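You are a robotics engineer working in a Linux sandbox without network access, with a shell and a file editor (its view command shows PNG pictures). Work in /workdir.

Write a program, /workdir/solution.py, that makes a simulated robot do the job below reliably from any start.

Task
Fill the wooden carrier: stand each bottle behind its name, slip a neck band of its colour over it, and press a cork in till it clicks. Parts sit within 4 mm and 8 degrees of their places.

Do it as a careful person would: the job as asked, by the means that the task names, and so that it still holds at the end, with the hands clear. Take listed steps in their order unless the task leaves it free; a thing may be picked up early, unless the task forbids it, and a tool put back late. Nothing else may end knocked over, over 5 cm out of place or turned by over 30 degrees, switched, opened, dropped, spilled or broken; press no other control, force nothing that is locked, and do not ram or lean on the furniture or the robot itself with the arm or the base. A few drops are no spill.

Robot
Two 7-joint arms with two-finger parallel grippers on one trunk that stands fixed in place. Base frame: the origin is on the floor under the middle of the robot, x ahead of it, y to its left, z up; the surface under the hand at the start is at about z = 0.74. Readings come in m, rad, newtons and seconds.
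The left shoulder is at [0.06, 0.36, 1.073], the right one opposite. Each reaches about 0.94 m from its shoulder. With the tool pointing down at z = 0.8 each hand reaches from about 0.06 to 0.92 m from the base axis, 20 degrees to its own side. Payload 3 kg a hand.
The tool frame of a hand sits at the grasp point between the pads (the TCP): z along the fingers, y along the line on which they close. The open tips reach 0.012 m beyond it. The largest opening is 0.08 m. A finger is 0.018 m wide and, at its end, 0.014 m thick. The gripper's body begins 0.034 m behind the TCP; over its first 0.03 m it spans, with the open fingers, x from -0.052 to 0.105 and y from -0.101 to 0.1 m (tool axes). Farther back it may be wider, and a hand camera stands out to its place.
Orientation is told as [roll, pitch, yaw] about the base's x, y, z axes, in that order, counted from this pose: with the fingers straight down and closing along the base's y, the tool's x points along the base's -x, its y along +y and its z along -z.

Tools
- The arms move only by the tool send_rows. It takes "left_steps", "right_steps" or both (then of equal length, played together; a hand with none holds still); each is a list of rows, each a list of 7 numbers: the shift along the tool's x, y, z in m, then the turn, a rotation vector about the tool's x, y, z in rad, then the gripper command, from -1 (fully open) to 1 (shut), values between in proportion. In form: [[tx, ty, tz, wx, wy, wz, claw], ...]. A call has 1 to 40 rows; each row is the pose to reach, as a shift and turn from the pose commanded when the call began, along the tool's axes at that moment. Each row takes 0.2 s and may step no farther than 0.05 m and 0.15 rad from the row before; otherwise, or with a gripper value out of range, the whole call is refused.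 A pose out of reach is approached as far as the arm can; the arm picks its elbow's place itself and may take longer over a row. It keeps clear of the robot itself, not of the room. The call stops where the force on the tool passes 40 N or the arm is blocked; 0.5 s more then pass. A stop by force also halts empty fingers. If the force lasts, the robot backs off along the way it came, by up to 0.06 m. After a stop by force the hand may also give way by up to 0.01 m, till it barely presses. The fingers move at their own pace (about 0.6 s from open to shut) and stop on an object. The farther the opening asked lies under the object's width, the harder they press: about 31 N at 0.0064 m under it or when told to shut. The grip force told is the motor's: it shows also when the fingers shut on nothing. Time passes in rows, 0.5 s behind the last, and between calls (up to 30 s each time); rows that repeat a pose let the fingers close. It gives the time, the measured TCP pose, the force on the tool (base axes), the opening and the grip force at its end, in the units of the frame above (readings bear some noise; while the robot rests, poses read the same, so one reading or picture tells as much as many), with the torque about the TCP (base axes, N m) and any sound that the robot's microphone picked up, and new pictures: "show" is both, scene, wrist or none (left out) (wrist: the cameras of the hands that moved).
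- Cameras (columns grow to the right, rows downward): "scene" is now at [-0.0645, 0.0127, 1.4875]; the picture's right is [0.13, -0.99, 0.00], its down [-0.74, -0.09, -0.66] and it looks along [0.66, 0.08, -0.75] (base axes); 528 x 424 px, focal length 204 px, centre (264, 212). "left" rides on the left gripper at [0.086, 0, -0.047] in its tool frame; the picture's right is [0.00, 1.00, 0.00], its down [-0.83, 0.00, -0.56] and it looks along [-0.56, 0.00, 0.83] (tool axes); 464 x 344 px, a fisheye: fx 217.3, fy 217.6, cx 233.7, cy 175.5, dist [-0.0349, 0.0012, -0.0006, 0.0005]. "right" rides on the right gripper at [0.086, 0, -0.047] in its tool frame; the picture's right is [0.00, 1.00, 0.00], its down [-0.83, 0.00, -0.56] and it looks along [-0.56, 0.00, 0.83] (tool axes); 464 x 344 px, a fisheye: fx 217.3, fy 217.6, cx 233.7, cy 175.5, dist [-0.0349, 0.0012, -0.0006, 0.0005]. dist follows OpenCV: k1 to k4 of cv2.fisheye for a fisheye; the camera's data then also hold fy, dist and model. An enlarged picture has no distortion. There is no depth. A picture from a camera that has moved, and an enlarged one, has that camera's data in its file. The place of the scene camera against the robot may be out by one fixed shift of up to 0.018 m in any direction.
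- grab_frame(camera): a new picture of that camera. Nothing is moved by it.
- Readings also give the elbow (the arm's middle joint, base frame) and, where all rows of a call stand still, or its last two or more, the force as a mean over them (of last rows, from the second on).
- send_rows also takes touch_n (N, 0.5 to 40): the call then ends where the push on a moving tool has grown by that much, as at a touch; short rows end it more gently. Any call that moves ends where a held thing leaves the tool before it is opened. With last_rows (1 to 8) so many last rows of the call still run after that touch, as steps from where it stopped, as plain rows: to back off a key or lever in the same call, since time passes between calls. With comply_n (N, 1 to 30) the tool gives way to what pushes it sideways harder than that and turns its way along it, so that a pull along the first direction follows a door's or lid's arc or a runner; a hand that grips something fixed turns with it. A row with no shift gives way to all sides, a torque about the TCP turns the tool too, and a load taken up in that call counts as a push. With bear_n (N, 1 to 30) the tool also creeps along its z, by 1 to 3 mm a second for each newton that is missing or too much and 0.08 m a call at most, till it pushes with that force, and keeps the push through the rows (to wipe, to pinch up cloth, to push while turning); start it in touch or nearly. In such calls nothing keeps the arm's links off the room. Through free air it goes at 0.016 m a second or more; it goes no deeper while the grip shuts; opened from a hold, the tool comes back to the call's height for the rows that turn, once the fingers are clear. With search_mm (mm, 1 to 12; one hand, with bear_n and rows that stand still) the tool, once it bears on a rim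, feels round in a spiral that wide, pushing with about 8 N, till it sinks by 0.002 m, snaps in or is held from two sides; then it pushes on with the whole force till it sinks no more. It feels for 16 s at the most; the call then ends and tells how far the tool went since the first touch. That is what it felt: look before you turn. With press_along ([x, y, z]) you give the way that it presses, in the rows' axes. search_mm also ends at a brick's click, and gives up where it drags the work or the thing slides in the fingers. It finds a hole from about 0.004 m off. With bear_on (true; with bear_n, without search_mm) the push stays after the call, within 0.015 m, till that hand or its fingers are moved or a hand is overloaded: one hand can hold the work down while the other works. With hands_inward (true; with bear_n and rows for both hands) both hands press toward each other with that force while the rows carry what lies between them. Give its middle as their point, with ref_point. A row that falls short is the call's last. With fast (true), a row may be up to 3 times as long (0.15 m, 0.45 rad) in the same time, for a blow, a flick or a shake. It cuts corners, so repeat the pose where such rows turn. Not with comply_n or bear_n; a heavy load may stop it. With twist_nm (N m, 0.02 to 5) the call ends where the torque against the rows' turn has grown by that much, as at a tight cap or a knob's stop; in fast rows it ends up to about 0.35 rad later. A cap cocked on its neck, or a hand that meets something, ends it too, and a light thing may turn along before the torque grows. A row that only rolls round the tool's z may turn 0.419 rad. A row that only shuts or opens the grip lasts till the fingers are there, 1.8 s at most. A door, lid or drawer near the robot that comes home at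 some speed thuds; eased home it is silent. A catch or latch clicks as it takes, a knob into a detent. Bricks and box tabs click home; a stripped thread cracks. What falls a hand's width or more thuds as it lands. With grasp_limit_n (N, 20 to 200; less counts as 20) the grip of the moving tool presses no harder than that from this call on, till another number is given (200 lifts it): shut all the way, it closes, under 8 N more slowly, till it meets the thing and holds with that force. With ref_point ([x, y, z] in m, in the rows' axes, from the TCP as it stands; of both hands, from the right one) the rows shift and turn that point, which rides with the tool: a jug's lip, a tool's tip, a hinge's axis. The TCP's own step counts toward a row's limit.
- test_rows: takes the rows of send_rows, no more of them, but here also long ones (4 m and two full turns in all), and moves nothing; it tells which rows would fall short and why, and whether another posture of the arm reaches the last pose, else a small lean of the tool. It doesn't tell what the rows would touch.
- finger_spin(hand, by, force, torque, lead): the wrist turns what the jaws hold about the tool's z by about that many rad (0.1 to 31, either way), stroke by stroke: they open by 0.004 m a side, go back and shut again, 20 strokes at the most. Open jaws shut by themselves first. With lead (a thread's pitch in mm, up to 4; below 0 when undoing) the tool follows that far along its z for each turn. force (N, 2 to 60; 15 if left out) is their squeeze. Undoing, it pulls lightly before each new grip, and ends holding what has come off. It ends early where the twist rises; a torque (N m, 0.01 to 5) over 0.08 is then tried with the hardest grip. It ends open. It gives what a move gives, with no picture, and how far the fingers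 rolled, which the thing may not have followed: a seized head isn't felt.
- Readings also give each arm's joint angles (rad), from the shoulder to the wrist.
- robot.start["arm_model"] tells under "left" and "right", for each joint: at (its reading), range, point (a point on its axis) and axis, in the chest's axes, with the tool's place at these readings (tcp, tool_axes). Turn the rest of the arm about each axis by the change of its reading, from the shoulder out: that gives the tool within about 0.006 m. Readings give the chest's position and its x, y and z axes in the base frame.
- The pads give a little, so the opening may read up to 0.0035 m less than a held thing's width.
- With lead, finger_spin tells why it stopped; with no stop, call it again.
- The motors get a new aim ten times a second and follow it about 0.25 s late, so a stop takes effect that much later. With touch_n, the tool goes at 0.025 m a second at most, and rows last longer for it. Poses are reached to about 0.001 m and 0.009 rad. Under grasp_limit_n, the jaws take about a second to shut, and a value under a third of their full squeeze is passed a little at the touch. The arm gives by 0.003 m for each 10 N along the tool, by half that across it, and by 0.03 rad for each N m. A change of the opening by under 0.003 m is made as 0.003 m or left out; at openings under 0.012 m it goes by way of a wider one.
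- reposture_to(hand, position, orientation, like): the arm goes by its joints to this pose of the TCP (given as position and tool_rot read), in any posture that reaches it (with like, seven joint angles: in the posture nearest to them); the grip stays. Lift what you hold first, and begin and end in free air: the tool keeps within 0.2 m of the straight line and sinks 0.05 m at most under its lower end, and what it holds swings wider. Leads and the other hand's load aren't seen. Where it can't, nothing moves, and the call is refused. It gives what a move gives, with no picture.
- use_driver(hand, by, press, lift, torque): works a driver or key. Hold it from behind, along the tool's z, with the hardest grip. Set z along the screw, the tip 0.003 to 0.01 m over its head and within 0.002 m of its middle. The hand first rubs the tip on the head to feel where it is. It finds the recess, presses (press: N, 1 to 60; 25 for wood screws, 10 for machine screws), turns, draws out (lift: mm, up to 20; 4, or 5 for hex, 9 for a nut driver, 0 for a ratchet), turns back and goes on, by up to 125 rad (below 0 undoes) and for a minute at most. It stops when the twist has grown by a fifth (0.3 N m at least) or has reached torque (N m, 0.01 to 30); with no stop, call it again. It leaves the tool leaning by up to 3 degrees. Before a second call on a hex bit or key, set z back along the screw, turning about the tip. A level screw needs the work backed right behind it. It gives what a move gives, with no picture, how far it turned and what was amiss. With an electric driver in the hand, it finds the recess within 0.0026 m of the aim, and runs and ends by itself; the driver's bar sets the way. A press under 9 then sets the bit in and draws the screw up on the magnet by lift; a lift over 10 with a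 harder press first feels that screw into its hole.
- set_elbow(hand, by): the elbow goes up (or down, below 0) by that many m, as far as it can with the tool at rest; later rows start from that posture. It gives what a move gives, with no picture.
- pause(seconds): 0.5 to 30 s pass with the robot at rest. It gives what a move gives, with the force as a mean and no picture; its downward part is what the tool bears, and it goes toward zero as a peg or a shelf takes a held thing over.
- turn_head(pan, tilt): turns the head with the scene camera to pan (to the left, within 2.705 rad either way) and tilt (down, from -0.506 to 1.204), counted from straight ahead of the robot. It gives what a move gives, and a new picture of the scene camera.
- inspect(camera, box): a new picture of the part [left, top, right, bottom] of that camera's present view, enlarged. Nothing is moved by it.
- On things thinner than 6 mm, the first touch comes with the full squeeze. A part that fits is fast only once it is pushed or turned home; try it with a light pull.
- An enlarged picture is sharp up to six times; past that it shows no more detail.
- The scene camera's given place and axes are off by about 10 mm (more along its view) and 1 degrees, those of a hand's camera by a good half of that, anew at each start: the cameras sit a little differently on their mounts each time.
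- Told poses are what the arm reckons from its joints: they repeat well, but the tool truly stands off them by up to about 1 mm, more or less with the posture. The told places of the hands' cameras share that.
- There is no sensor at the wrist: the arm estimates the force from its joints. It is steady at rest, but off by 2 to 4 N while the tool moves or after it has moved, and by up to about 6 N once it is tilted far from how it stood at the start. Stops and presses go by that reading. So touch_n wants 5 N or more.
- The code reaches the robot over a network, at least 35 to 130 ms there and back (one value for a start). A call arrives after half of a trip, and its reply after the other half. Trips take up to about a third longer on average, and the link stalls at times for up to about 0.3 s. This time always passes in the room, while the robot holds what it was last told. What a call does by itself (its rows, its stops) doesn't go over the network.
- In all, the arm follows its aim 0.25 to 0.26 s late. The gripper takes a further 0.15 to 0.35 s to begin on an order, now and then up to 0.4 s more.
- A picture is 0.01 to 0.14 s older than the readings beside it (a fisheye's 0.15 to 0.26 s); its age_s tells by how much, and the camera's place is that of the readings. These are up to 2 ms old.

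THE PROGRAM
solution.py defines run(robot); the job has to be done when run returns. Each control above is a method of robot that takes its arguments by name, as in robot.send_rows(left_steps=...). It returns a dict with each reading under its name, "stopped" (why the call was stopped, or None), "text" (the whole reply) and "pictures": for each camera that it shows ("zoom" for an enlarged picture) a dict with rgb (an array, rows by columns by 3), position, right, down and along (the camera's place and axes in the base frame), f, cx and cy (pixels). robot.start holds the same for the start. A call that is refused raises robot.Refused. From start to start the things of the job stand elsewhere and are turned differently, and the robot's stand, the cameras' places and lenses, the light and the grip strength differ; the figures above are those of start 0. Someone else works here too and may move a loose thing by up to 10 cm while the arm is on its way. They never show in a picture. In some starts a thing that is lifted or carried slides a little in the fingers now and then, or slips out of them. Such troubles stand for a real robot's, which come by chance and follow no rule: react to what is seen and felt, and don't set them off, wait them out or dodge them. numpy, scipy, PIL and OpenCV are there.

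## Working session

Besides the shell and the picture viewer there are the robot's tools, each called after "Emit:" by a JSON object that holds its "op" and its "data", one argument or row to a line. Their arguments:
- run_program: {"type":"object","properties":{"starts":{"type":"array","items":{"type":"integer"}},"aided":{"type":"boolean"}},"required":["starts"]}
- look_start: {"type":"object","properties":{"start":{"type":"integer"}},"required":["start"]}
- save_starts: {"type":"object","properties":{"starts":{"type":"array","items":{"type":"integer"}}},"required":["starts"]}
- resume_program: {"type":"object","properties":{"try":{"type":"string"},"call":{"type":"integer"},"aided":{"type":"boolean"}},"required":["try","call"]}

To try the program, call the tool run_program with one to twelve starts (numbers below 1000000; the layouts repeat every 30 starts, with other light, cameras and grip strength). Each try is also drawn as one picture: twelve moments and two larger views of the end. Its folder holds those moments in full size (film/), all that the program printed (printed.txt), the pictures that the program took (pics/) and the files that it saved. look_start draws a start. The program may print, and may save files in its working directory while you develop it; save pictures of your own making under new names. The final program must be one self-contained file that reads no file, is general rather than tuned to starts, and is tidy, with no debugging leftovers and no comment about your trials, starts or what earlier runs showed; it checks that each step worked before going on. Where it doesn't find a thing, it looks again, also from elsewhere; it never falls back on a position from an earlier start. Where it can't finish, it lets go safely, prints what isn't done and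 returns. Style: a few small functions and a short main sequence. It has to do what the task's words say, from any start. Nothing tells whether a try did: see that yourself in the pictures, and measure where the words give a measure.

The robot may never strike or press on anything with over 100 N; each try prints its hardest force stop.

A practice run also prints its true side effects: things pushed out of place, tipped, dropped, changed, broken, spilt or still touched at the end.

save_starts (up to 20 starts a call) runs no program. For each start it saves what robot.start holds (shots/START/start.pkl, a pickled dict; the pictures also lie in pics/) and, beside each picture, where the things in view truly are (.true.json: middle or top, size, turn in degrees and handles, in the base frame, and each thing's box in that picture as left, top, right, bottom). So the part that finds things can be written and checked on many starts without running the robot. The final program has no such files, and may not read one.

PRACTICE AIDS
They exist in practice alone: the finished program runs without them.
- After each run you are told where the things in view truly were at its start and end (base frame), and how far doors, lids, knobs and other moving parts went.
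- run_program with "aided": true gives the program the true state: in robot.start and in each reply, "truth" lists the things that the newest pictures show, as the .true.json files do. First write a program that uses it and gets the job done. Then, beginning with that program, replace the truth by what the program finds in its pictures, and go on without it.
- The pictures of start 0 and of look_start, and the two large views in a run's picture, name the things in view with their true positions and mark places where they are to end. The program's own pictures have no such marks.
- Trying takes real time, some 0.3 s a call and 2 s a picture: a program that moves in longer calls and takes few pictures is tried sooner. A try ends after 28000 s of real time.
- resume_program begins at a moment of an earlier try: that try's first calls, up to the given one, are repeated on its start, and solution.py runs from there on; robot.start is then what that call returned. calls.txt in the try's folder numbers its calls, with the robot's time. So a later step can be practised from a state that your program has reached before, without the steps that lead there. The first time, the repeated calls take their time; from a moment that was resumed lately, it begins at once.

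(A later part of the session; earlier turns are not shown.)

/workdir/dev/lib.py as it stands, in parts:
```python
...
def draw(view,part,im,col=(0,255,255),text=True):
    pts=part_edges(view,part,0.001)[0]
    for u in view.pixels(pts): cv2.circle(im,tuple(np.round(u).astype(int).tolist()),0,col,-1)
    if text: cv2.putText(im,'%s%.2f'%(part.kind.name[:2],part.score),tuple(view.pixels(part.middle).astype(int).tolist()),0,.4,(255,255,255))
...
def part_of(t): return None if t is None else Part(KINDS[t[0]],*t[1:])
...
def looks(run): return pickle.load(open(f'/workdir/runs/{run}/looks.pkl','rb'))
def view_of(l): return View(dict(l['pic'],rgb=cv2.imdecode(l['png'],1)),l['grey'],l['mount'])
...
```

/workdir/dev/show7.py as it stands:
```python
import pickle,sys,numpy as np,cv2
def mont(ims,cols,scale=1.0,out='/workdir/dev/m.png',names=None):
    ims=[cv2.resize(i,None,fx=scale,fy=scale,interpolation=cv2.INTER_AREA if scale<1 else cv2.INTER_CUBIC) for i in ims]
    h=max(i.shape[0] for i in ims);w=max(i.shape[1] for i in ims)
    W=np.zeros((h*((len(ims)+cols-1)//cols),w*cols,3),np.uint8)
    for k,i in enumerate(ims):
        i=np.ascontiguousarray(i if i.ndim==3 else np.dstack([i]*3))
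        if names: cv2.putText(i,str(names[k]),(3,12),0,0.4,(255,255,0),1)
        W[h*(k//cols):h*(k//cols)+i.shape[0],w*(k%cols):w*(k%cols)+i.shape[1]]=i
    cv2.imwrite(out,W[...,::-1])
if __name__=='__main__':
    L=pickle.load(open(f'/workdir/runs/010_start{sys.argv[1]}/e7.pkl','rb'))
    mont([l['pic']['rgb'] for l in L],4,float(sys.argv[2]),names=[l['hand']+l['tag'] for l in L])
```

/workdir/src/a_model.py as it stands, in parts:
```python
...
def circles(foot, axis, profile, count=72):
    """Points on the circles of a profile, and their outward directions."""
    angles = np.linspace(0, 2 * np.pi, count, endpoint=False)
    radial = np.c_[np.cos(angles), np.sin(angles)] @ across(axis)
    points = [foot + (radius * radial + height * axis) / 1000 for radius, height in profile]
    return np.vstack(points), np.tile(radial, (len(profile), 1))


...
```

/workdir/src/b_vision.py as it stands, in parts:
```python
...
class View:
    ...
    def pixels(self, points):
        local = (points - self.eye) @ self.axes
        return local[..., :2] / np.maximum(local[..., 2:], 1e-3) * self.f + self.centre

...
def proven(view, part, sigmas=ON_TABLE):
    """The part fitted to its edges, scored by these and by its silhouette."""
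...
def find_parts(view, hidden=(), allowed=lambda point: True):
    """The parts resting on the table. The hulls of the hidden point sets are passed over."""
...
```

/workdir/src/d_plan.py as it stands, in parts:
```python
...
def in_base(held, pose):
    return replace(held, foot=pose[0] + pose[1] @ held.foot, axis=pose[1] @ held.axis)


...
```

Emit:
{"op": "run_program", "data": {
  "starts": [31,32,33,45,47,49]
}}

```text
start 31: the program ran to its end; ended at 831 s after 436 calls; force stops 0; side effects: none; picture: runs/026_start31/film.png
truly, at the start (base frame, m): wooden carrier middle [0.669, 0.093, 0.767], turned -86.0 degrees; cherry cordial bottle middle [0.649, 0.376, 0.8], turned -76.0 degrees; neck band middle [0.484, -0.037, 0.748], turned -94.0 degrees; cherry cordial bottle middle [0.505, 0.272, 0.8], turned -103.0 degrees; neck band middle [0.518, 0.127, 0.748], turned 105.0 degrees; quince cordial bottle middle [0.736, 0.393, 0.8], turned -53.0 degrees; neck band middle [0.545, 0.072, 0.748], turned -94.0 degrees; quince cordial bottle middle [0.615, 0.273, 0.8], turned -115.0 degrees; neck band middle [0.479, -0.164, 0.748], turned -93.0 degrees; mint cordial bottle middle [0.525, 0.345, 0.8], turned -63.0 degrees; neck band middle [0.437, 0.114, 0.748], turned -97.0 degrees; mint cordial bottle middle [0.741, 0.294, 0.8], turned -71.0 degrees; neck band middle [0.462, 0.028, 0.748], turned 177.0 degrees; cork stopper middle [0.567, -0.131, 0.754], turned -116.0 degrees; cork stopper middle [0.546, -0.242, 0.754], turned -11.0 degrees; cork stopper middle [0.836, -0.127, 0.754], turned 61.0 degrees
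truly, at the end (base frame, m): wooden carrier middle [0.669, 0.093, 0.767], turned -86.0 degrees; cherry cordial bottle middle [0.697, 0.164, 0.811], turned -98.0 degrees; neck band middle [0.698, 0.163, 0.847], turned -86.0 degrees; cherry cordial bottle middle [0.63, 0.159, 0.811], turned -110.0 degrees; neck band middle [0.631, 0.159, 0.847], turned 90.0 degrees; quince cordial bottle middle [0.636, 0.091, 0.811], turned -75.0 degrees; neck band middle [0.635, 0.091, 0.847], turned -116.0 degrees; quince cordial bottle middle [0.703, 0.095, 0.811], turned -130.0 degrees; neck band middle [0.703, 0.095, 0.847], turned -70.0 degrees; mint cordial bottle middle [0.64, 0.022, 0.811], turned -94.0 degrees; neck band middle [0.641, 0.023, 0.847], turned -97.0 degrees; mint cordial bottle middle [0.708, 0.027, 0.811], turned -93.0 degrees; neck band middle [0.709, 0.027, 0.847], turned -175.0 degrees; cork stopper middle [0.703, 0.095, 0.87], turned -147.0 degrees; cork stopper middle [0.64, 0.022, 0.87], turned 3.0 degrees; cork stopper middle [0.636, 0.091, 0.87], turned 90.0 degrees
DROP bottle [0.74 0.29 0.88]
Setback: emulated slip
DROP cork [0.41 0.04 0.8 ]
Setback: emulated slip
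DROP cork [0.7  0.09 0.88]
Setback: the cork is not where it was
Setback: the cork is not where it was
Setback: the cork is not where it was
Setback: the cork is not where it was
Setback: the cork is not where it was
Setback: the cork is not where it was
Setback: the cork is not where it was
Setback: the cork is not where it was
Setback: the cork is not where it was
Setback: the cork is not where it was
Setback: the cork is not where it was
Setback: the cork is not where it was
Not done: the cork in the front row, left hole.

start 32: the program ran to its end; ended at 702 s after 369 calls; force stops 0; side effects: none; picture: runs/026_start32/film.png
truly, at the start (base frame, m): wooden carrier middle [0.645, 0.2, 0.767], turned -90.0 degrees; cherry cordial bottle middle [0.649, 0.468, 0.8], turned -71.0 degrees; neck band middle [0.529, -0.009, 0.748], turned -108.0 degrees; cherry cordial bottle middle [0.492, 0.372, 0.8], turned -107.0 degrees; neck band middle [0.456, 0.186, 0.748], turned -157.0 degrees; quince cordial bottle middle [0.721, 0.493, 0.8], turned -71.0 degrees; neck band middle [0.515, 0.171, 0.748], turned -98.0 degrees; quince cordial bottle middle [0.646, 0.38, 0.8], turned -85.0 degrees; neck band middle [0.536, -0.13, 0.748], turned -79.0 degrees; mint cordial bottle middle [0.568, 0.378, 0.8], turned -68.0 degrees; neck band middle [0.44, 0.254, 0.748], turned -89.0 degrees; mint cordial bottle middle [0.713, 0.363, 0.8], turned -94.0 degrees; neck band middle [0.478, 0.107, 0.748], turned -94.0 degrees; cork stopper middle [0.652, -0.158, 0.754], turned 61.0 degrees; cork stopper middle [0.779, 0.043, 0.754], turned -47.0 degrees; cork stopper middle [0.802, 0.154, 0.754], turned 143.0 degrees
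truly, at the end (base frame, m): wooden carrier middle [0.645, 0.2, 0.767], turned -90.0 degrees; cherry cordial bottle middle [0.611, 0.268, 0.811], turned -87.0 degrees; neck band middle [0.68, 0.267, 0.847], turned -93.0 degrees; cherry cordial bottle middle [0.68, 0.268, 0.811], turned -114.0 degrees; neck band middle [0.612, 0.269, 0.847], turned 141.0 degrees; quince cordial bottle middle [0.611, 0.201, 0.811], turned -94.0 degrees; neck band middle [0.612, 0.201, 0.847], turned 70.0 degrees; quince cordial bottle middle [0.679, 0.201, 0.811], turned -108.0 degrees; neck band middle [0.678, 0.2, 0.847], turned -72.0 degrees; mint cordial bottle middle [0.428, 0.245, 0.762], turned 13.0 degrees; neck band middle [0.679, 0.132, 0.847], turned -114.0 degrees; mint cordial bottle middle [0.679, 0.132, 0.811], turned -117.0 degrees; neck band middle [0.544, 0.114, 0.748], turned -92.0 degrees; cork stopper middle [0.611, 0.268, 0.87], turned 82.0 degrees; cork stopper middle [0.611, 0.201, 0.87], turned -62.0 degrees; cork stopper middle [0.679, 0.201, 0.87], turned 118.0 degrees
DROP bottle [0.58 0.31 1.02]
Setback: emulated slip
Setback: the band is not where it was
DROP band [0.55 0.11 0.93]
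Setback: emulated slip
Setback: the band is not where it was
DROP cork [0.68 0.2  0.91]
Setback: emulated slip
Not done: the bottle in the front row, right hole.
Not done: the band in the front row, right hole.
Not done: the cork in the front row, right hole.

start 33: the program ran to its end; ended at 1030 s after 501 calls; force stops 0; side effects: none; picture: runs/026_start33/film.png
truly, at the start (base frame, m): wooden carrier middle [0.65, 0.148, 0.767], turned -89.0 degrees; cherry cordial bottle middle [0.659, 0.445, 0.8], turned -71.0 degrees; neck band middle [0.504, -0.005, 0.748], turned -103.0 degrees; cherry cordial bottle middle [0.505, 0.32, 0.8], turned -108.0 degrees; neck band middle [0.463, 0.139, 0.748], turned -101.0 degrees; quince cordial bottle middle [0.801, 0.317, 0.8], turned -82.0 degrees; neck band middle [0.527, 0.153, 0.748], turned -77.0 degrees; quince cordial bottle middle [0.665, 0.352, 0.8], turned -97.0 degrees; neck band middle [0.463, -0.162, 0.748], turned -131.0 degrees; mint cordial bottle middle [0.524, 0.394, 0.8], turned -65.0 degrees; neck band middle [0.506, 0.235, 0.748], turned -104.0 degrees; mint cordial bottle middle [0.776, 0.252, 0.8], turned -97.0 degrees; neck band middle [0.524, 0.05, 0.748], turned 178.0 degrees; cork stopper middle [0.786, 0.169, 0.754], turned 15.0 degrees; cork stopper middle [0.576, -0.236, 0.754], turned -70.0 degrees; cork stopper middle [0.802, 0.09, 0.754], turned -8.0 degrees
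truly, at the end (base frame, m): wooden carrier middle [0.65, 0.148, 0.767], turned -89.0 degrees; cherry cordial bottle middle [0.683, 0.216, 0.811], turned -101.0 degrees; neck band middle [0.616, 0.215, 0.847], turned 14.0 degrees; cherry cordial bottle middle [0.615, 0.214, 0.811], turned -123.0 degrees; neck band middle [0.682, 0.215, 0.847], turned -107.0 degrees; quince cordial bottle middle [0.616, 0.147, 0.811], turned -104.0 degrees; neck band middle [0.616, 0.146, 0.847], turned -107.0 degrees; quince cordial bottle middle [0.683, 0.148, 0.811], turned -119.0 degrees; neck band middle [0.683, 0.147, 0.847], turned -117.0 degrees; mint cordial bottle middle [0.684, 0.079, 0.811], turned -95.0 degrees; neck band middle [0.684, 0.079, 0.847], turned -119.0 degrees; mint cordial bottle middle [0.617, 0.079, 0.811], turned -118.0 degrees; neck band middle [0.616, 0.08, 0.847], turned 110.0 degrees; cork stopper middle [0.684, 0.079, 0.87], turned 26.0 degrees; cork stopper middle [0.683, 0.148, 0.87], turned -47.0 degrees; cork stopper middle [0.617, 0.079, 0.87], turned 123.0 degrees
DROP cork [ 0.41 -0.06  0.84]
Setback: emulated slip
DROP band [0.62 0.08 0.87]
Setback: the band is not in the fingers
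DROP band [0.61 0.22 0.93]
Setback: emulated slip
DROP cork [ 0.77 -0.13  0.94]
Setback: emulated slip
Setback: the cork does not go into its place
Setback: the cork is not where it was
Setback: the cork is not where it was
Setback: the cork is not where it was
Setback: the cork is not where it was
Setback: the cork is not where it was
Setback: the cork is not where it was
Setback: the cork is not where it was
Setback: the cork is not where it was
Setback: the cork is not where it was
Setback: the cork is not where it was
Setback: the cork is not where it was
Setback: the cork is not where it was
Not done: the cork in the front row, left hole.

start 45: the program ran to its end; ended at 931 s after 480 calls; force stops 0; side effects: none; picture: runs/026_start45/film.png
truly, at the start (base frame, m): wooden carrier middle [0.654, 0.098, 0.767], turned -88.0 degrees; cherry cordial bottle middle [0.649, 0.392, 0.8], turned -80.0 degrees; neck band middle [0.436, 0.044, 0.748], turned -68.0 degrees; cherry cordial bottle middle [0.573, 0.269, 0.8], turned 16.0 degrees; neck band middle [0.496, 0.144, 0.748], turned -86.0 degrees; quince cordial bottle middle [0.718, 0.391, 0.8], turned -103.0 degrees; neck band middle [0.528, 0.086, 0.748], turned -87.0 degrees; quince cordial bottle middle [0.659, 0.287, 0.8], turned -89.0 degrees; neck band middle [0.444, -0.056, 0.748], turned 53.0 degrees; mint cordial bottle middle [0.553, 0.357, 0.8], turned -63.0 degrees; neck band middle [0.512, 0.22, 0.748], turned -92.0 degrees; mint cordial bottle middle [0.722, 0.275, 0.8], turned -101.0 degrees; neck band middle [0.523, 0.011, 0.748], turned -80.0 degrees; cork stopper middle [0.553, -0.303, 0.754], turned 98.0 degrees; cork stopper middle [0.758, -0.105, 0.754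], turned 104.0 degrees; cork stopper middle [0.858, -0.122, 0.754], turned -167.0 degrees
truly, at the end (base frame, m): wooden carrier middle [0.654, 0.098, 0.767], turned -88.0 degrees; cherry cordial bottle middle [0.618, 0.166, 0.811], turned -102.0 degrees; neck band middle [0.687, 0.168, 0.847], turned -67.0 degrees; cherry cordial bottle middle [0.685, 0.168, 0.811], turned 2.0 degrees; neck band middle [0.619, 0.165, 0.847], turned -101.0 degrees; quince cordial bottle middle [0.619, 0.098, 0.811], turned -129.0 degrees; neck band middle [0.619, 0.097, 0.847], turned -117.0 degrees; quince cordial bottle middle [0.688, 0.1, 0.811], turned -104.0 degrees; neck band middle [0.689, 0.1, 0.847], turned 61.0 degrees; mint cordial bottle middle [0.691, 0.03, 0.811], turned -94.0 degrees; neck band middle [0.691, 0.03, 0.847], turned -115.0 degrees; mint cordial bottle middle [0.622, 0.029, 0.811], turned -139.0 degrees; neck band middle [0.622, 0.028, 0.847], turned -118.0 degrees; cork stopper middle [0.685, 0.168, 0.87], turned 128.0 degrees; cork stopper middle [0.622, 0.029, 0.87], turned 156.0 degrees; cork stopper middle [0.619, 0.098, 0.87], turned -145.0 degrees
DROP bottle [0.62 0.1  1.02]
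Setback: emulated slip
DROP band [0.69 0.1  0.88]
Setback: the band is not in the fingers
DROP cork [ 0.64 -0.    0.94]
Setback: emulated slip
Setback: no hand can get at the cork
Setback: no hand can get at the cork
Not done: the cork in the front row, left hole.

start 47: the program ran to its end; ended at 969 s after 503 calls; force stops 0; side effects: none; picture: runs/026_start47/film.png
truly, at the start (base frame, m): wooden carrier middle [0.639, 0.199, 0.767], turned -90.0 degrees; cherry cordial bottle middle [0.658, 0.461, 0.8], turned -152.0 degrees; neck band middle [0.442, 0.161, 0.748], turned -99.0 degrees; cherry cordial bottle middle [0.577, 0.369, 0.8], turned -119.0 degrees; neck band middle [0.499, 0.223, 0.748], turned -93.0 degrees; quince cordial bottle middle [0.838, 0.434, 0.8], turned 7.0 degrees; neck band middle [0.518, 0.166, 0.748], turned -85.0 degrees; quince cordial bottle middle [0.668, 0.393, 0.8], turned -91.0 degrees; neck band middle [0.439, 0.095, 0.748], turned -15.0 degrees; mint cordial bottle middle [0.553, 0.475, 0.8], turned -32.0 degrees; neck band middle [0.509, 0.325, 0.748], turned -83.0 degrees; mint cordial bottle middle [0.762, 0.315, 0.8], turned -98.0 degrees; neck band middle [0.517, 0.105, 0.748], turned -102.0 degrees; cork stopper middle [0.432, 0.041, 0.754], turned -85.0 degrees; cork stopper middle [0.738, -0.196, 0.754], turned -19.0 degrees; cork stopper middle [0.765, 0.203, 0.754], turned 38.0 degrees
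truly, at the end (base frame, m): wooden carrier middle [0.639, 0.199, 0.767], turned -90.0 degrees; cherry cordial bottle middle [0.606, 0.267, 0.811], turned -167.0 degrees; neck band middle [0.673, 0.266, 0.847], turned -107.0 degrees; cherry cordial bottle middle [0.673, 0.266, 0.811], turned -126.0 degrees; neck band middle [0.607, 0.267, 0.847], turned -112.0 degrees; quince cordial bottle middle [0.673, 0.199, 0.811], turned -17.0 degrees; neck band middle [0.673, 0.199, 0.847], turned -115.0 degrees; quince cordial bottle middle [0.605, 0.199, 0.811], turned -114.0 degrees; neck band middle [0.643, 0.193, 0.804], turned -89.0 degrees; mint cordial bottle middle [0.673, 0.13, 0.811], turned -70.0 degrees; neck band middle [0.671, 0.13, 0.847], turned -62.0 degrees; mint cordial bottle middle [0.605, 0.131, 0.811], turned -113.0 degrees; neck band middle [0.606, 0.132, 0.847], turned -154.0 degrees; cork stopper middle [0.673, 0.13, 0.87], turned -69.0 degrees; cork stopper middle [0.673, 0.266, 0.87], turned 5.0 degrees; cork stopper middle [0.571, 0.0, 0.752], turned 59.0 degrees
DROP bottle [0.67 0.27 0.9 ]
Setback: the bottle is not in the fingers
DROP band [0.67 0.2  0.91]
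Setback: emulated slip
DROP cork [0.67 0.13 0.9 ]
Setback: the cork does not go into its place
DROP cork [0.6  0.11 0.94]
Setback: emulated slip
Setback: the cork is not where it was
Setback: the cork is not where it was
Not done: the band in the front row, middle hole.
Not done: the cork in the front row, middle hole.

start 49: the program ran to its end; ended at 639 s after 372 calls; force stops 0; side effects: none; picture: runs/026_start49/film.png
truly, at the start (base frame, m): wooden carrier middle [0.686, 0.003, 0.767], turned -86.0 degrees; cherry cordial bottle middle [0.65, 0.254, 0.8], turned -78.0 degrees; neck band middle [0.546, -0.157, 0.748], turned -96.0 degrees; cherry cordial bottle middle [0.55, 0.17, 0.8], turned -100.0 degrees; neck band middle [0.558, 0.044, 0.748], turned -65.0 degrees; quince cordial bottle middle [0.816, 0.251, 0.8], turned -102.0 degrees; neck band middle [0.518, -0.027, 0.748], turned 24.0 degrees; quince cordial bottle middle [0.656, 0.178, 0.8], turned -104.0 degrees; neck band middle [0.41, -0.11, 0.748], turned -76.0 degrees; mint cordial bottle middle [0.51, 0.271, 0.8], turned -97.0 degrees; neck band middle [0.464, 0.104, 0.748], turned -96.0 degrees; mint cordial bottle middle [0.731, 0.18, 0.8], turned -105.0 degrees; neck band middle [0.537, -0.094, 0.748], turned -85.0 degrees; cork stopper middle [0.515, -0.279, 0.754], turned 129.0 degrees; cork stopper middle [0.64, -0.405, 0.754], turned 125.0 degrees; cork stopper middle [0.437, -0.019, 0.754], turned 165.0 degrees
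truly, at the end (base frame, m): wooden carrier middle [0.686, 0.003, 0.767], turned -86.0 degrees; cherry cordial bottle middle [0.648, 0.068, 0.811], turned -100.0 degrees; neck band middle [0.648, 0.07, 0.847], turned -81.0 degrees; cherry cordial bottle middle [0.715, 0.074, 0.811], turned -100.0 degrees; neck band middle [0.716, 0.072, 0.847], turned -85.0 degrees; quince cordial bottle middle [0.721, 0.006, 0.811], turned -125.0 degrees; neck band middle [0.721, 0.006, 0.847], turned 16.0 degrees; quince cordial bottle middle [0.652, 0.0, 0.811], turned -107.0 degrees; neck band middle [0.651, -0.001, 0.847], turned -64.0 degrees; mint cordial bottle middle [0.657, -0.067, 0.811], turned -127.0 degrees; neck band middle [0.726, -0.062, 0.847], turned -96.0 degrees; mint cordial bottle middle [0.725, -0.062, 0.811], turned -120.0 degrees; neck band middle [0.657, -0.068, 0.847], turned -100.0 degrees; cork stopper middle [0.721, 0.006, 0.87], turned 159.0 degrees; cork stopper middle [0.657, -0.067, 0.87], turned 152.0 degrees; cork stopper middle [0.715, 0.074, 0.87], turned 154.0 degrees
DROP bottle [0.72 0.01 0.88]
DROP band [ 0.41 -0.11  0.79]
Setback: emulated slip
DROP band [0.65 0.   0.89]
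Setback: the band is not in the fingers
Setback: the cork is not where it was
Setback: the cork is not where it was
DROP cork [ 0.66 -0.07  0.91]
Setback: the cork is not in the fingers
```

```bash
cd /workdir; f(){ grep -E "===|plan|rest cost|seen|SETB|DROP|recover'|LOWERED" runs/026_start$1/log.txt | awk -v a=$2 -v b=$3 '$1>=a && $1<=b' | cut -c1-150; }; grep DROP runs/026_start{31,32,33,45}/log.txt; echo == 31; f 31 600 720 | tail -14; echo == 45; f 45 640 931 | tail -16; echo == 33; f 33 700 900 | tail -22
```

```text
runs/026_start31/log.txt:  94.6 DROP bottle [740.9, 292.7, 879.7]
runs/026_start31/log.txt: 383.2 DROP cork [409.9, 38.3, 798.2]
runs/026_start31/log.txt: 447.6 DROP cork [702.2, 94.6, 881.2]
runs/026_start32/log.txt: 195.3 DROP bottle [579.3, 307.0, 1017.2]
runs/026_start32/log.txt: 393.8 DROP band [545.2, 113.3, 927.6]
runs/026_start32/log.txt: 591.6 DROP cork [679.5, 200.5, 913.7]
runs/026_start33/log.txt: 125.4 DROP cork [409.4, -59.4, 836.0]
runs/026_start33/log.txt: 351.0 DROP band [617.1, 79.6, 870.5]
runs/026_start33/log.txt: 403.7 DROP band [614.3, 215.7, 927.2]
runs/026_start33/log.txt: 520.8 DROP cork [772.2, -129.4, 936.0]
runs/026_start45/log.txt: 189.9 DROP bottle [619.8, 98.3, 1016.8]
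runs/026_start45/log.txt: 267.5 DROP band [688.0, 99.7, 879.1]
runs/026_start45/log.txt: 480.0 DROP cork [640.5, -2.7, 936.1]
== 31
 674.5 seen cork/cork foot[415.7, 51.1, 755.0] ax[34.4, 45.8, -0.0] s0.41 d [0.7, 0.1, -0.0]
 674.5 SETBACK the cork is not where it was
 676.7 === BRING cork (-0.5, 1)
 676.7 plan (-0.5, 1) cost 10.33 right cork/cork foot[415.0, 50.9, 755.0] ax[34.4, 45.8, -0.0] s0.69 tw184 tl33 False
 687.0 plan (-0.5, 1) cost 10.32 right cork/cork foot[414.4, 51.8, 755.0] ax[36.3, 44.4, 0.0] s0.70 tw181 tl33 False
 695.4 seen cork/cork foot[416.1, 52.5, 755.0] ax[36.3, 44.4, -0.0] s0.39 d [1.7, 0.8, -0.0]
 695.4 SETBACK the cork is not where it was
 697.6 === BRING cork (-0.5, 1)
 697.6 plan (-0.5, 1) cost 10.32 right cork/cork foot[414.4, 51.8, 755.0] ax[36.3, 44.4, 0.0] s0.70 tw181 tl33 False
 707.6 plan (-0.5, 1) cost 10.34 right cork/cork foot[416.6, 50.3, 755.0] ax[31.6, 47.8, -0.0] s0.68 tw187 tl33 False
 716.5 seen cork/cork foot[416.4, 50.0, 755.0] ax[31.6, 47.8, -0.0] s0.39 d [-0.3, -0.3, -0.0]
 716.5 SETBACK the cork is not where it was
 718.7 === BRING cork (-0.5, 1)
 718.7 plan (-0.5, 1) cost 10.34 right cork/cork foot[416.6, 50.3, 755.0] ax[31.6, 47.8, -0.0] s0.68 tw187 tl33 False
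== 45
 684.2 plan (-0.5, 1) cost inf None None None False
 684.2 SETBACK no hand can get at the cork
 695.2 === BRING cork (-0.5, 1)
 806.6 plan (-0.5, 1) cost inf None None None False
 806.6 SETBACK no hand can get at the cork
 816.9 === BRING cork (-0.5, 1)
 873.9 SETBACK the left arm fell short of its goal
== 33
 790.0 === BRING cork (-0.5, 1)
 790.0 plan (-0.5, 1) cost 18.70 right cork/cork foot[770.4, -49.1, 768.0] ax[0.0, -0.0, -1.0] s0.84 tw44 tl33 False
 802.6 plan (-0.5, 1) cost 18.70 right cork/cork foot[770.2, -49.2, 768.0] ax[0.0, 0.0, -1.0] s0.86 tw44 tl33 False
 813.8 seen cork/cork foot[770.4, -51.3, 768.0] ax[-0.0, -0.0, -1.0] s0.39 d [0.2, -2.1, -0.0]
 813.8 SETBACK the cork is not where it was
 816.0 === BRING cork (-0.5, 1)
 816.0 plan (-0.5, 1) cost 18.70 right cork/cork foot[770.2, -49.2, 768.0] ax[0.0, 0.0, -1.0] s0.86 tw44 tl33 False
 828.9 plan (-0.5, 1) cost 18.70 right cork/cork foot[770.3, -49.2, 768.0] ax[-0.0, 0.0, -1.0] s0.83 tw44 tl33 False
 840.4 seen cork/cork foot[770.6, -51.1, 768.0] ax[-0.0, -0.0, -1.0] s0.37 d [0.3, -1.8, -0.0]
 840.4 SETBACK the cork is not where it was
 842.5 === BRING cork (-0.5, 1)
 842.5 plan (-0.5, 1) cost 18.70 right cork/cork foot[770.3, -49.2, 768.0] ax[-0.0, 0.0, -1.0] s0.83 tw44 tl33 False
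 855.1 plan (-0.5, 1) cost 18.70 right cork/cork foot[770.4, -49.3, 768.0] ax[-0.0, -0.0, -1.0] s0.85 tw44 tl33 False
 866.6 seen cork/cork foot[770.4, -51.3, 768.0] ax[-0.0, -0.0, -1.0] s0.40 d [-0.0, -2.0, -0.0]
 866.6 SETBACK the cork is not where it was
 868.9 === BRING cork (-0.5, 1)
 868.9 plan (-0.5, 1) cost 18.70 right cork/cork foot[770.4, -49.3, 768.0] ax[-0.0, -0.0, -1.0] s0.85 tw44 tl33 False
 881.3 plan (-0.5, 1) cost 18.70 right cork/cork foot[770.5, -48.8, 768.0] ax[0.0, 0.0, -1.0] s0.85 tw44 tl33 False
 892.9 seen cork/cork foot[770.4, -51.3, 768.0] ax[-0.0, -0.0, -1.0] s0.35 d [-0.1, -2.5, -0.0]
 892.9 SETBACK the cork is not where it was
 895.1 === BRING cork (-0.5, 1)
 895.1 plan (-0.5, 1) cost 18.70 right cork/cork foot[770.5, -48.8, 768.0] ax[0.0, 0.0, -1.0] s0.85 tw44 tl33 False
```

```bash
cd /workdir; g(){ grep "look" runs/026_start$1/log.txt | awk -v a=$2 -v b=$3 '$1>=a && $1<=b {printf "%s:%s%s ", $1,$4,$6}'; echo; }; g 31 676 696; g 33 790 814; g 32 195 215; g 45 480 490; g 45 600 700; grep -E "===|plan|SETB|LOWERED" runs/026_start32/log.txt | awk '$1>190 && $1<330' | cut -c1-130; grep -E "===|plan|SETB|LOWERED|measure_held c" runs/026_start33/log.txt | awk '$1>520 && $1<680' | cut -c1-130 | head -40
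```

```text
682.1:141'confirm'] 687.0:142'confirm'] 695.4:143'bring'] 
798.0:154'confirm'] 802.6:155'confirm'] 813.8:156'bring'] 
200.2:38'recover'] 204.2:39'<genexpr>'] 208.3:40'<genexpr>'] 212.9:41'search'] 
484.9:101'recover'] 
605.7:122'search'] 609.6:123'search'] 615.1:124'search'] 618.7:125'search'] 623.0:126'search'] 626.7:127'search'] 630.4:128'search'] 638.9:129'search'] 642.6:130'search'] 646.6:131'search'] 651.0:132'search'] 654.8:133'search'] 659.4:134'search'] 663.2:135'search'] 671.1:136'search'] 675.4:137'search'] 679.6:138'search'] 684.2:139'search'] 698.7:140'search'] 
 195.3 SETBACK emulated slip
 200.2 === BRING bottle (-0.5, -1)
 321.9 === BRING bottle (-0.5, 0)
 321.9 plan (-0.5, 0) cost 0.03 left bottle/yellow foot[722.7, 491.5, 740.0] ax[0.0, 0.0, 1.0] s0.73 tw-4 tl-0 True
 325.4 plan (-0.5, 0) cost 0.03 left bottle/yellow foot[722.1, 491.8, 740.0] ax[0.0, -0.0, 1.0] s0.67 tw-4 tl-0 True
 520.8 SETBACK emulated slip
 525.7 === BRING cork (-0.5, -1)
 537.9 plan (-0.5, -1) cost 1.05 left cork/cork foot[801.4, 90.4, 740.0] ax[0.0, 0.0, 1.0] s0.97 tw-138 tl-6 True
 543.7 plan (-0.5, -1) cost 1.06 left cork/cork foot[801.6, 90.4, 740.0] ax[0.0, -0.0, 1.0] s0.94 tw-138 tl-6 True
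 557.7 refine measure_held cork/cork foot[-2.9, -0.3, 26.6] ax[5.9, 0.3, -1.0] s0.88 d [-0.3, -0.2, 2.6]
 560.0 LOWERED cork over seat 12.8 off [0.2, -1.0]
 561.8 refine measure_held cork/cork foot[-3.2, -0.3, 26.6] ax[5.8, 0.3, -1.0] s0.92 d [-0.2, -0.0, -0.1]
 564.1 LOWERED cork over seat 12.9 off [0.6, -1.0]
 565.9 refine measure_held cork/cork foot[-3.2, -0.1, 26.6] ax[5.8, 0.3, -1.0] s0.89 d [-0.0, 0.2, 0.0]
 568.1 LOWERED cork over seat 13.4 off [0.9, 0.8]
 570.0 refine measure_held cork/cork foot[-3.2, 0.3, 26.7] ax[5.8, 0.3, -1.0] s0.89 d [-0.0, 0.5, 0.0]
 572.4 LOWERED cork over seat 12.6 off [0.7, -0.1]
 574.2 refine measure_held cork/cork foot[-5.7, -0.3, 28.5] ax[4.5, 0.3, -1.0] s0.87 d [-2.5, -0.6, 1.9]
 575.9 refine measure_held cork/cork foot[-5.8, -0.3, 28.5] ax[4.5, 0.3, -1.0] s0.87 d [-0.1, 0.0, 0.0]
 578.3 LOWERED cork over seat 11.3 off [0.6, -0.1]
 580.0 refine measure_held cork/cork foot[-5.8, -0.4, 28.6] ax[4.4, 0.3, -1.0] s0.91 d [0.0, -0.1, 0.0]
 582.4 LOWERED cork over seat 11.2 off [-0.1, 0.2]
 584.1 refine measure_held cork/cork foot[-5.9, -0.3, 28.6] ax[4.4, 0.3, -1.0] s0.88 d [-0.1, 0.1, -0.0]
 586.5 LOWERED cork over seat 11.1 off [0.3, -0.0]
 588.2 refine measure_held cork/cork foot[-5.9, -0.2, 28.6] ax[4.4, 0.3, -1.0] s0.87 d [-0.0, 0.1, 0.0]
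 590.6 LOWERED cork over seat 11.2 off [0.2, 0.6]
 592.3 SETBACK the cork does not go into its place
 595.7 refine measure_held cork/cork foot[-3.7, -0.4, 29.3] ax[5.8, 0.3, -1.0] s0.82 d [2.2, -0.2, 0.7]
 603.7 === BRING cork (-0.5, -1)
 610.9 plan (-0.5, -1) cost 0.02 left cork/cork foot[477.9, 130.9, 739.5] ax[-1.2, 0.7, 1.0] s0.60 tw-1 tl-0 True
 614.1 plan (-0.5, -1) cost 0.02 left cork/cork foot[469.6, 135.2, 740.0] ax[0.0, 0.0, 1.0] s0.97 tw-1 tl-0 True
 625.6 refine measure_held cork/cork foot[0.5, 0.8, 23.8] ax[-0.2, -0.0, -1.0] s1.00 d [0.0, 0.8, 0.2]
 628.4 LOWERED cork over seat 1.2 off [0.7, 0.2]
 637.8 === BRING cork (-0.5, 0)
 637.8 plan (-0.5, 0) cost 8.45 left cork/cork foot[457.7, 33.7, 746.7] ax[35.2, -38.7, 0.4] s0.96 tw-188 tl18 False
 652.3 plan (-0.5, 0) cost 8.33 left cork/cork foot[458.1, 34.0, 746.7] ax[34.6, -39.2, 0.4] s0.88 tw-189 tl18 False
 672.4 refine measure_held cork/cork foot[-20.0, -0.3, 18.4] ax[42.6, -0.1, -0.7] s0.86 d [-4.5, -0.3, 3.3]
 678.1 === BRING cork (-0.5, 0)
 678.1 plan (-0.5, 0) cost 0.10 left cork/cork foot[469.7, 19.5, 734.5] ax[-0.0, 0.0, 1.0] s0.60 tw2 tl-0 True
```

```bash
cd /workdir/dev; grep "measure_held'" ../runs/026_start33/log.txt | awk '$1>550 && $1<600 {printf "%s:%s ", $1,$4}'; python3 - <<'E'
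from lib import *
ims=[];names=[]
for run,idx in (('026_start31',(141,142,143)),('026_start33',(154,155,156)),('026_start32',(38,41)),('026_start45',(101,139))):
    L=looks(run)
    for i in idx:
        l=L[i]; v=view_of(l); im=np.clip(v.picture['rgb']*(110/l['grey'].mean()),0,255).astype(np.uint8)
        ps=find_parts(v) if l['who'][0]!='take' else [proven(v,min(map(part_of,l['state']['loose']),key=lambda p:np.linalg.norm(p.middle-l['point'])))]
        for p in ps: draw(v,p,im)
        ims.append(im); names.append('%s:%d %s'%(run,i,l['who'][0]))
mont(ims,4,0.85,names=names)
E
```

```text
557.7:111 561.8:113 565.9:115 570.0:117 574.2:119 575.9:121 580.0:123 584.1:125 588.2:127 595.7:128 
```

View /workdir/dev/m.png

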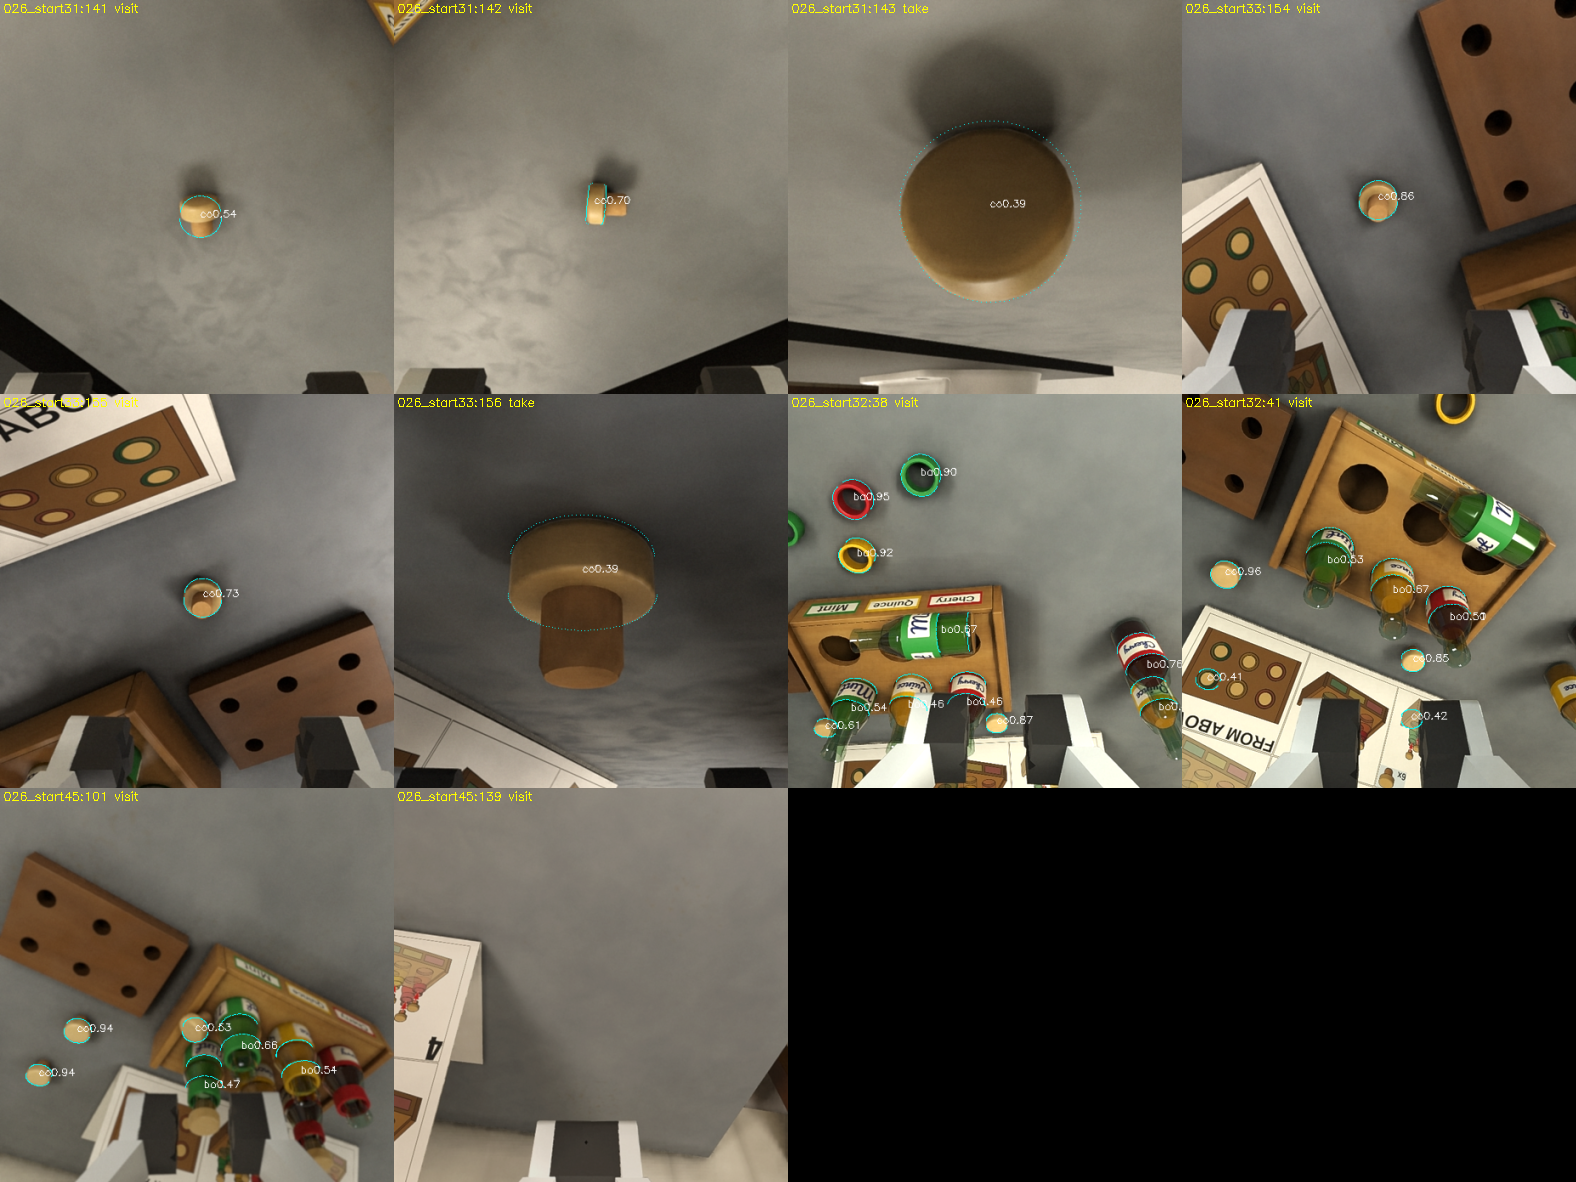

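```bash
cd /workdir/dev; grep -A3 -E "^ 54[0-9.]+ .*(take|seen)" ../runs/026_start33/log.txt | cut -c1-150 | head; python3 - <<'E'
from lib import *
L=looks('026_start33'); ims=[];names=[]
for i in (109,111,113,119,121,128):
    l=L[i]; v=view_of(l); im=np.clip(v.picture['rgb']*(110/l['grey'].mean()),0,255).astype(np.uint8)
    if l['held']:
        h=in_base(part_of(l['held']),l['pose']); draw(v,h,im,(0,255,0),False)
        for u in v.pixels(circles(h.foot,h.axis,((7,0),),40)[0]): cv2.circle(im,tuple(np.round(u).astype(int).tolist()),0,(255,0,0),-1)
    ims.append(im); names.append(str(i))
mont(ims,3,1.1,names=names)
E
```

```text
 547.1  #305 l take 12 [801.5, 90.3, 803.9] tw-138 tl-6 F [-0.2, -0.3, 1.2] w 0.0451 
 547.1  #306 look 109 ['take', 'bring']
 547.1 seen cork/cork foot[802.1, 90.9, 740.0] ax[-0.0, -0.0, 1.0] s0.86 d [0.4, 0.5, -0.0]
 549.7  #307 l take 10 [802.1, 91.1, 764.2] tw-138 tl-6 F [0.1, 0.0, 0.7] w 0.0451 
 551.3  #308 l set_fingers 1 [802.2, 91.1, 764.2] tw-137 tl-6 F [0.1, -0.3, 0.4] w 0.0282 
 557.7  #309 l carry 29 [616.5, 79.6, 912.8] tw-4 tl-6 F [0.5, -0.7, 0.6] w 0.0283 
 557.7  #310 look 110 ['measure_carrier', 'line_up']
```

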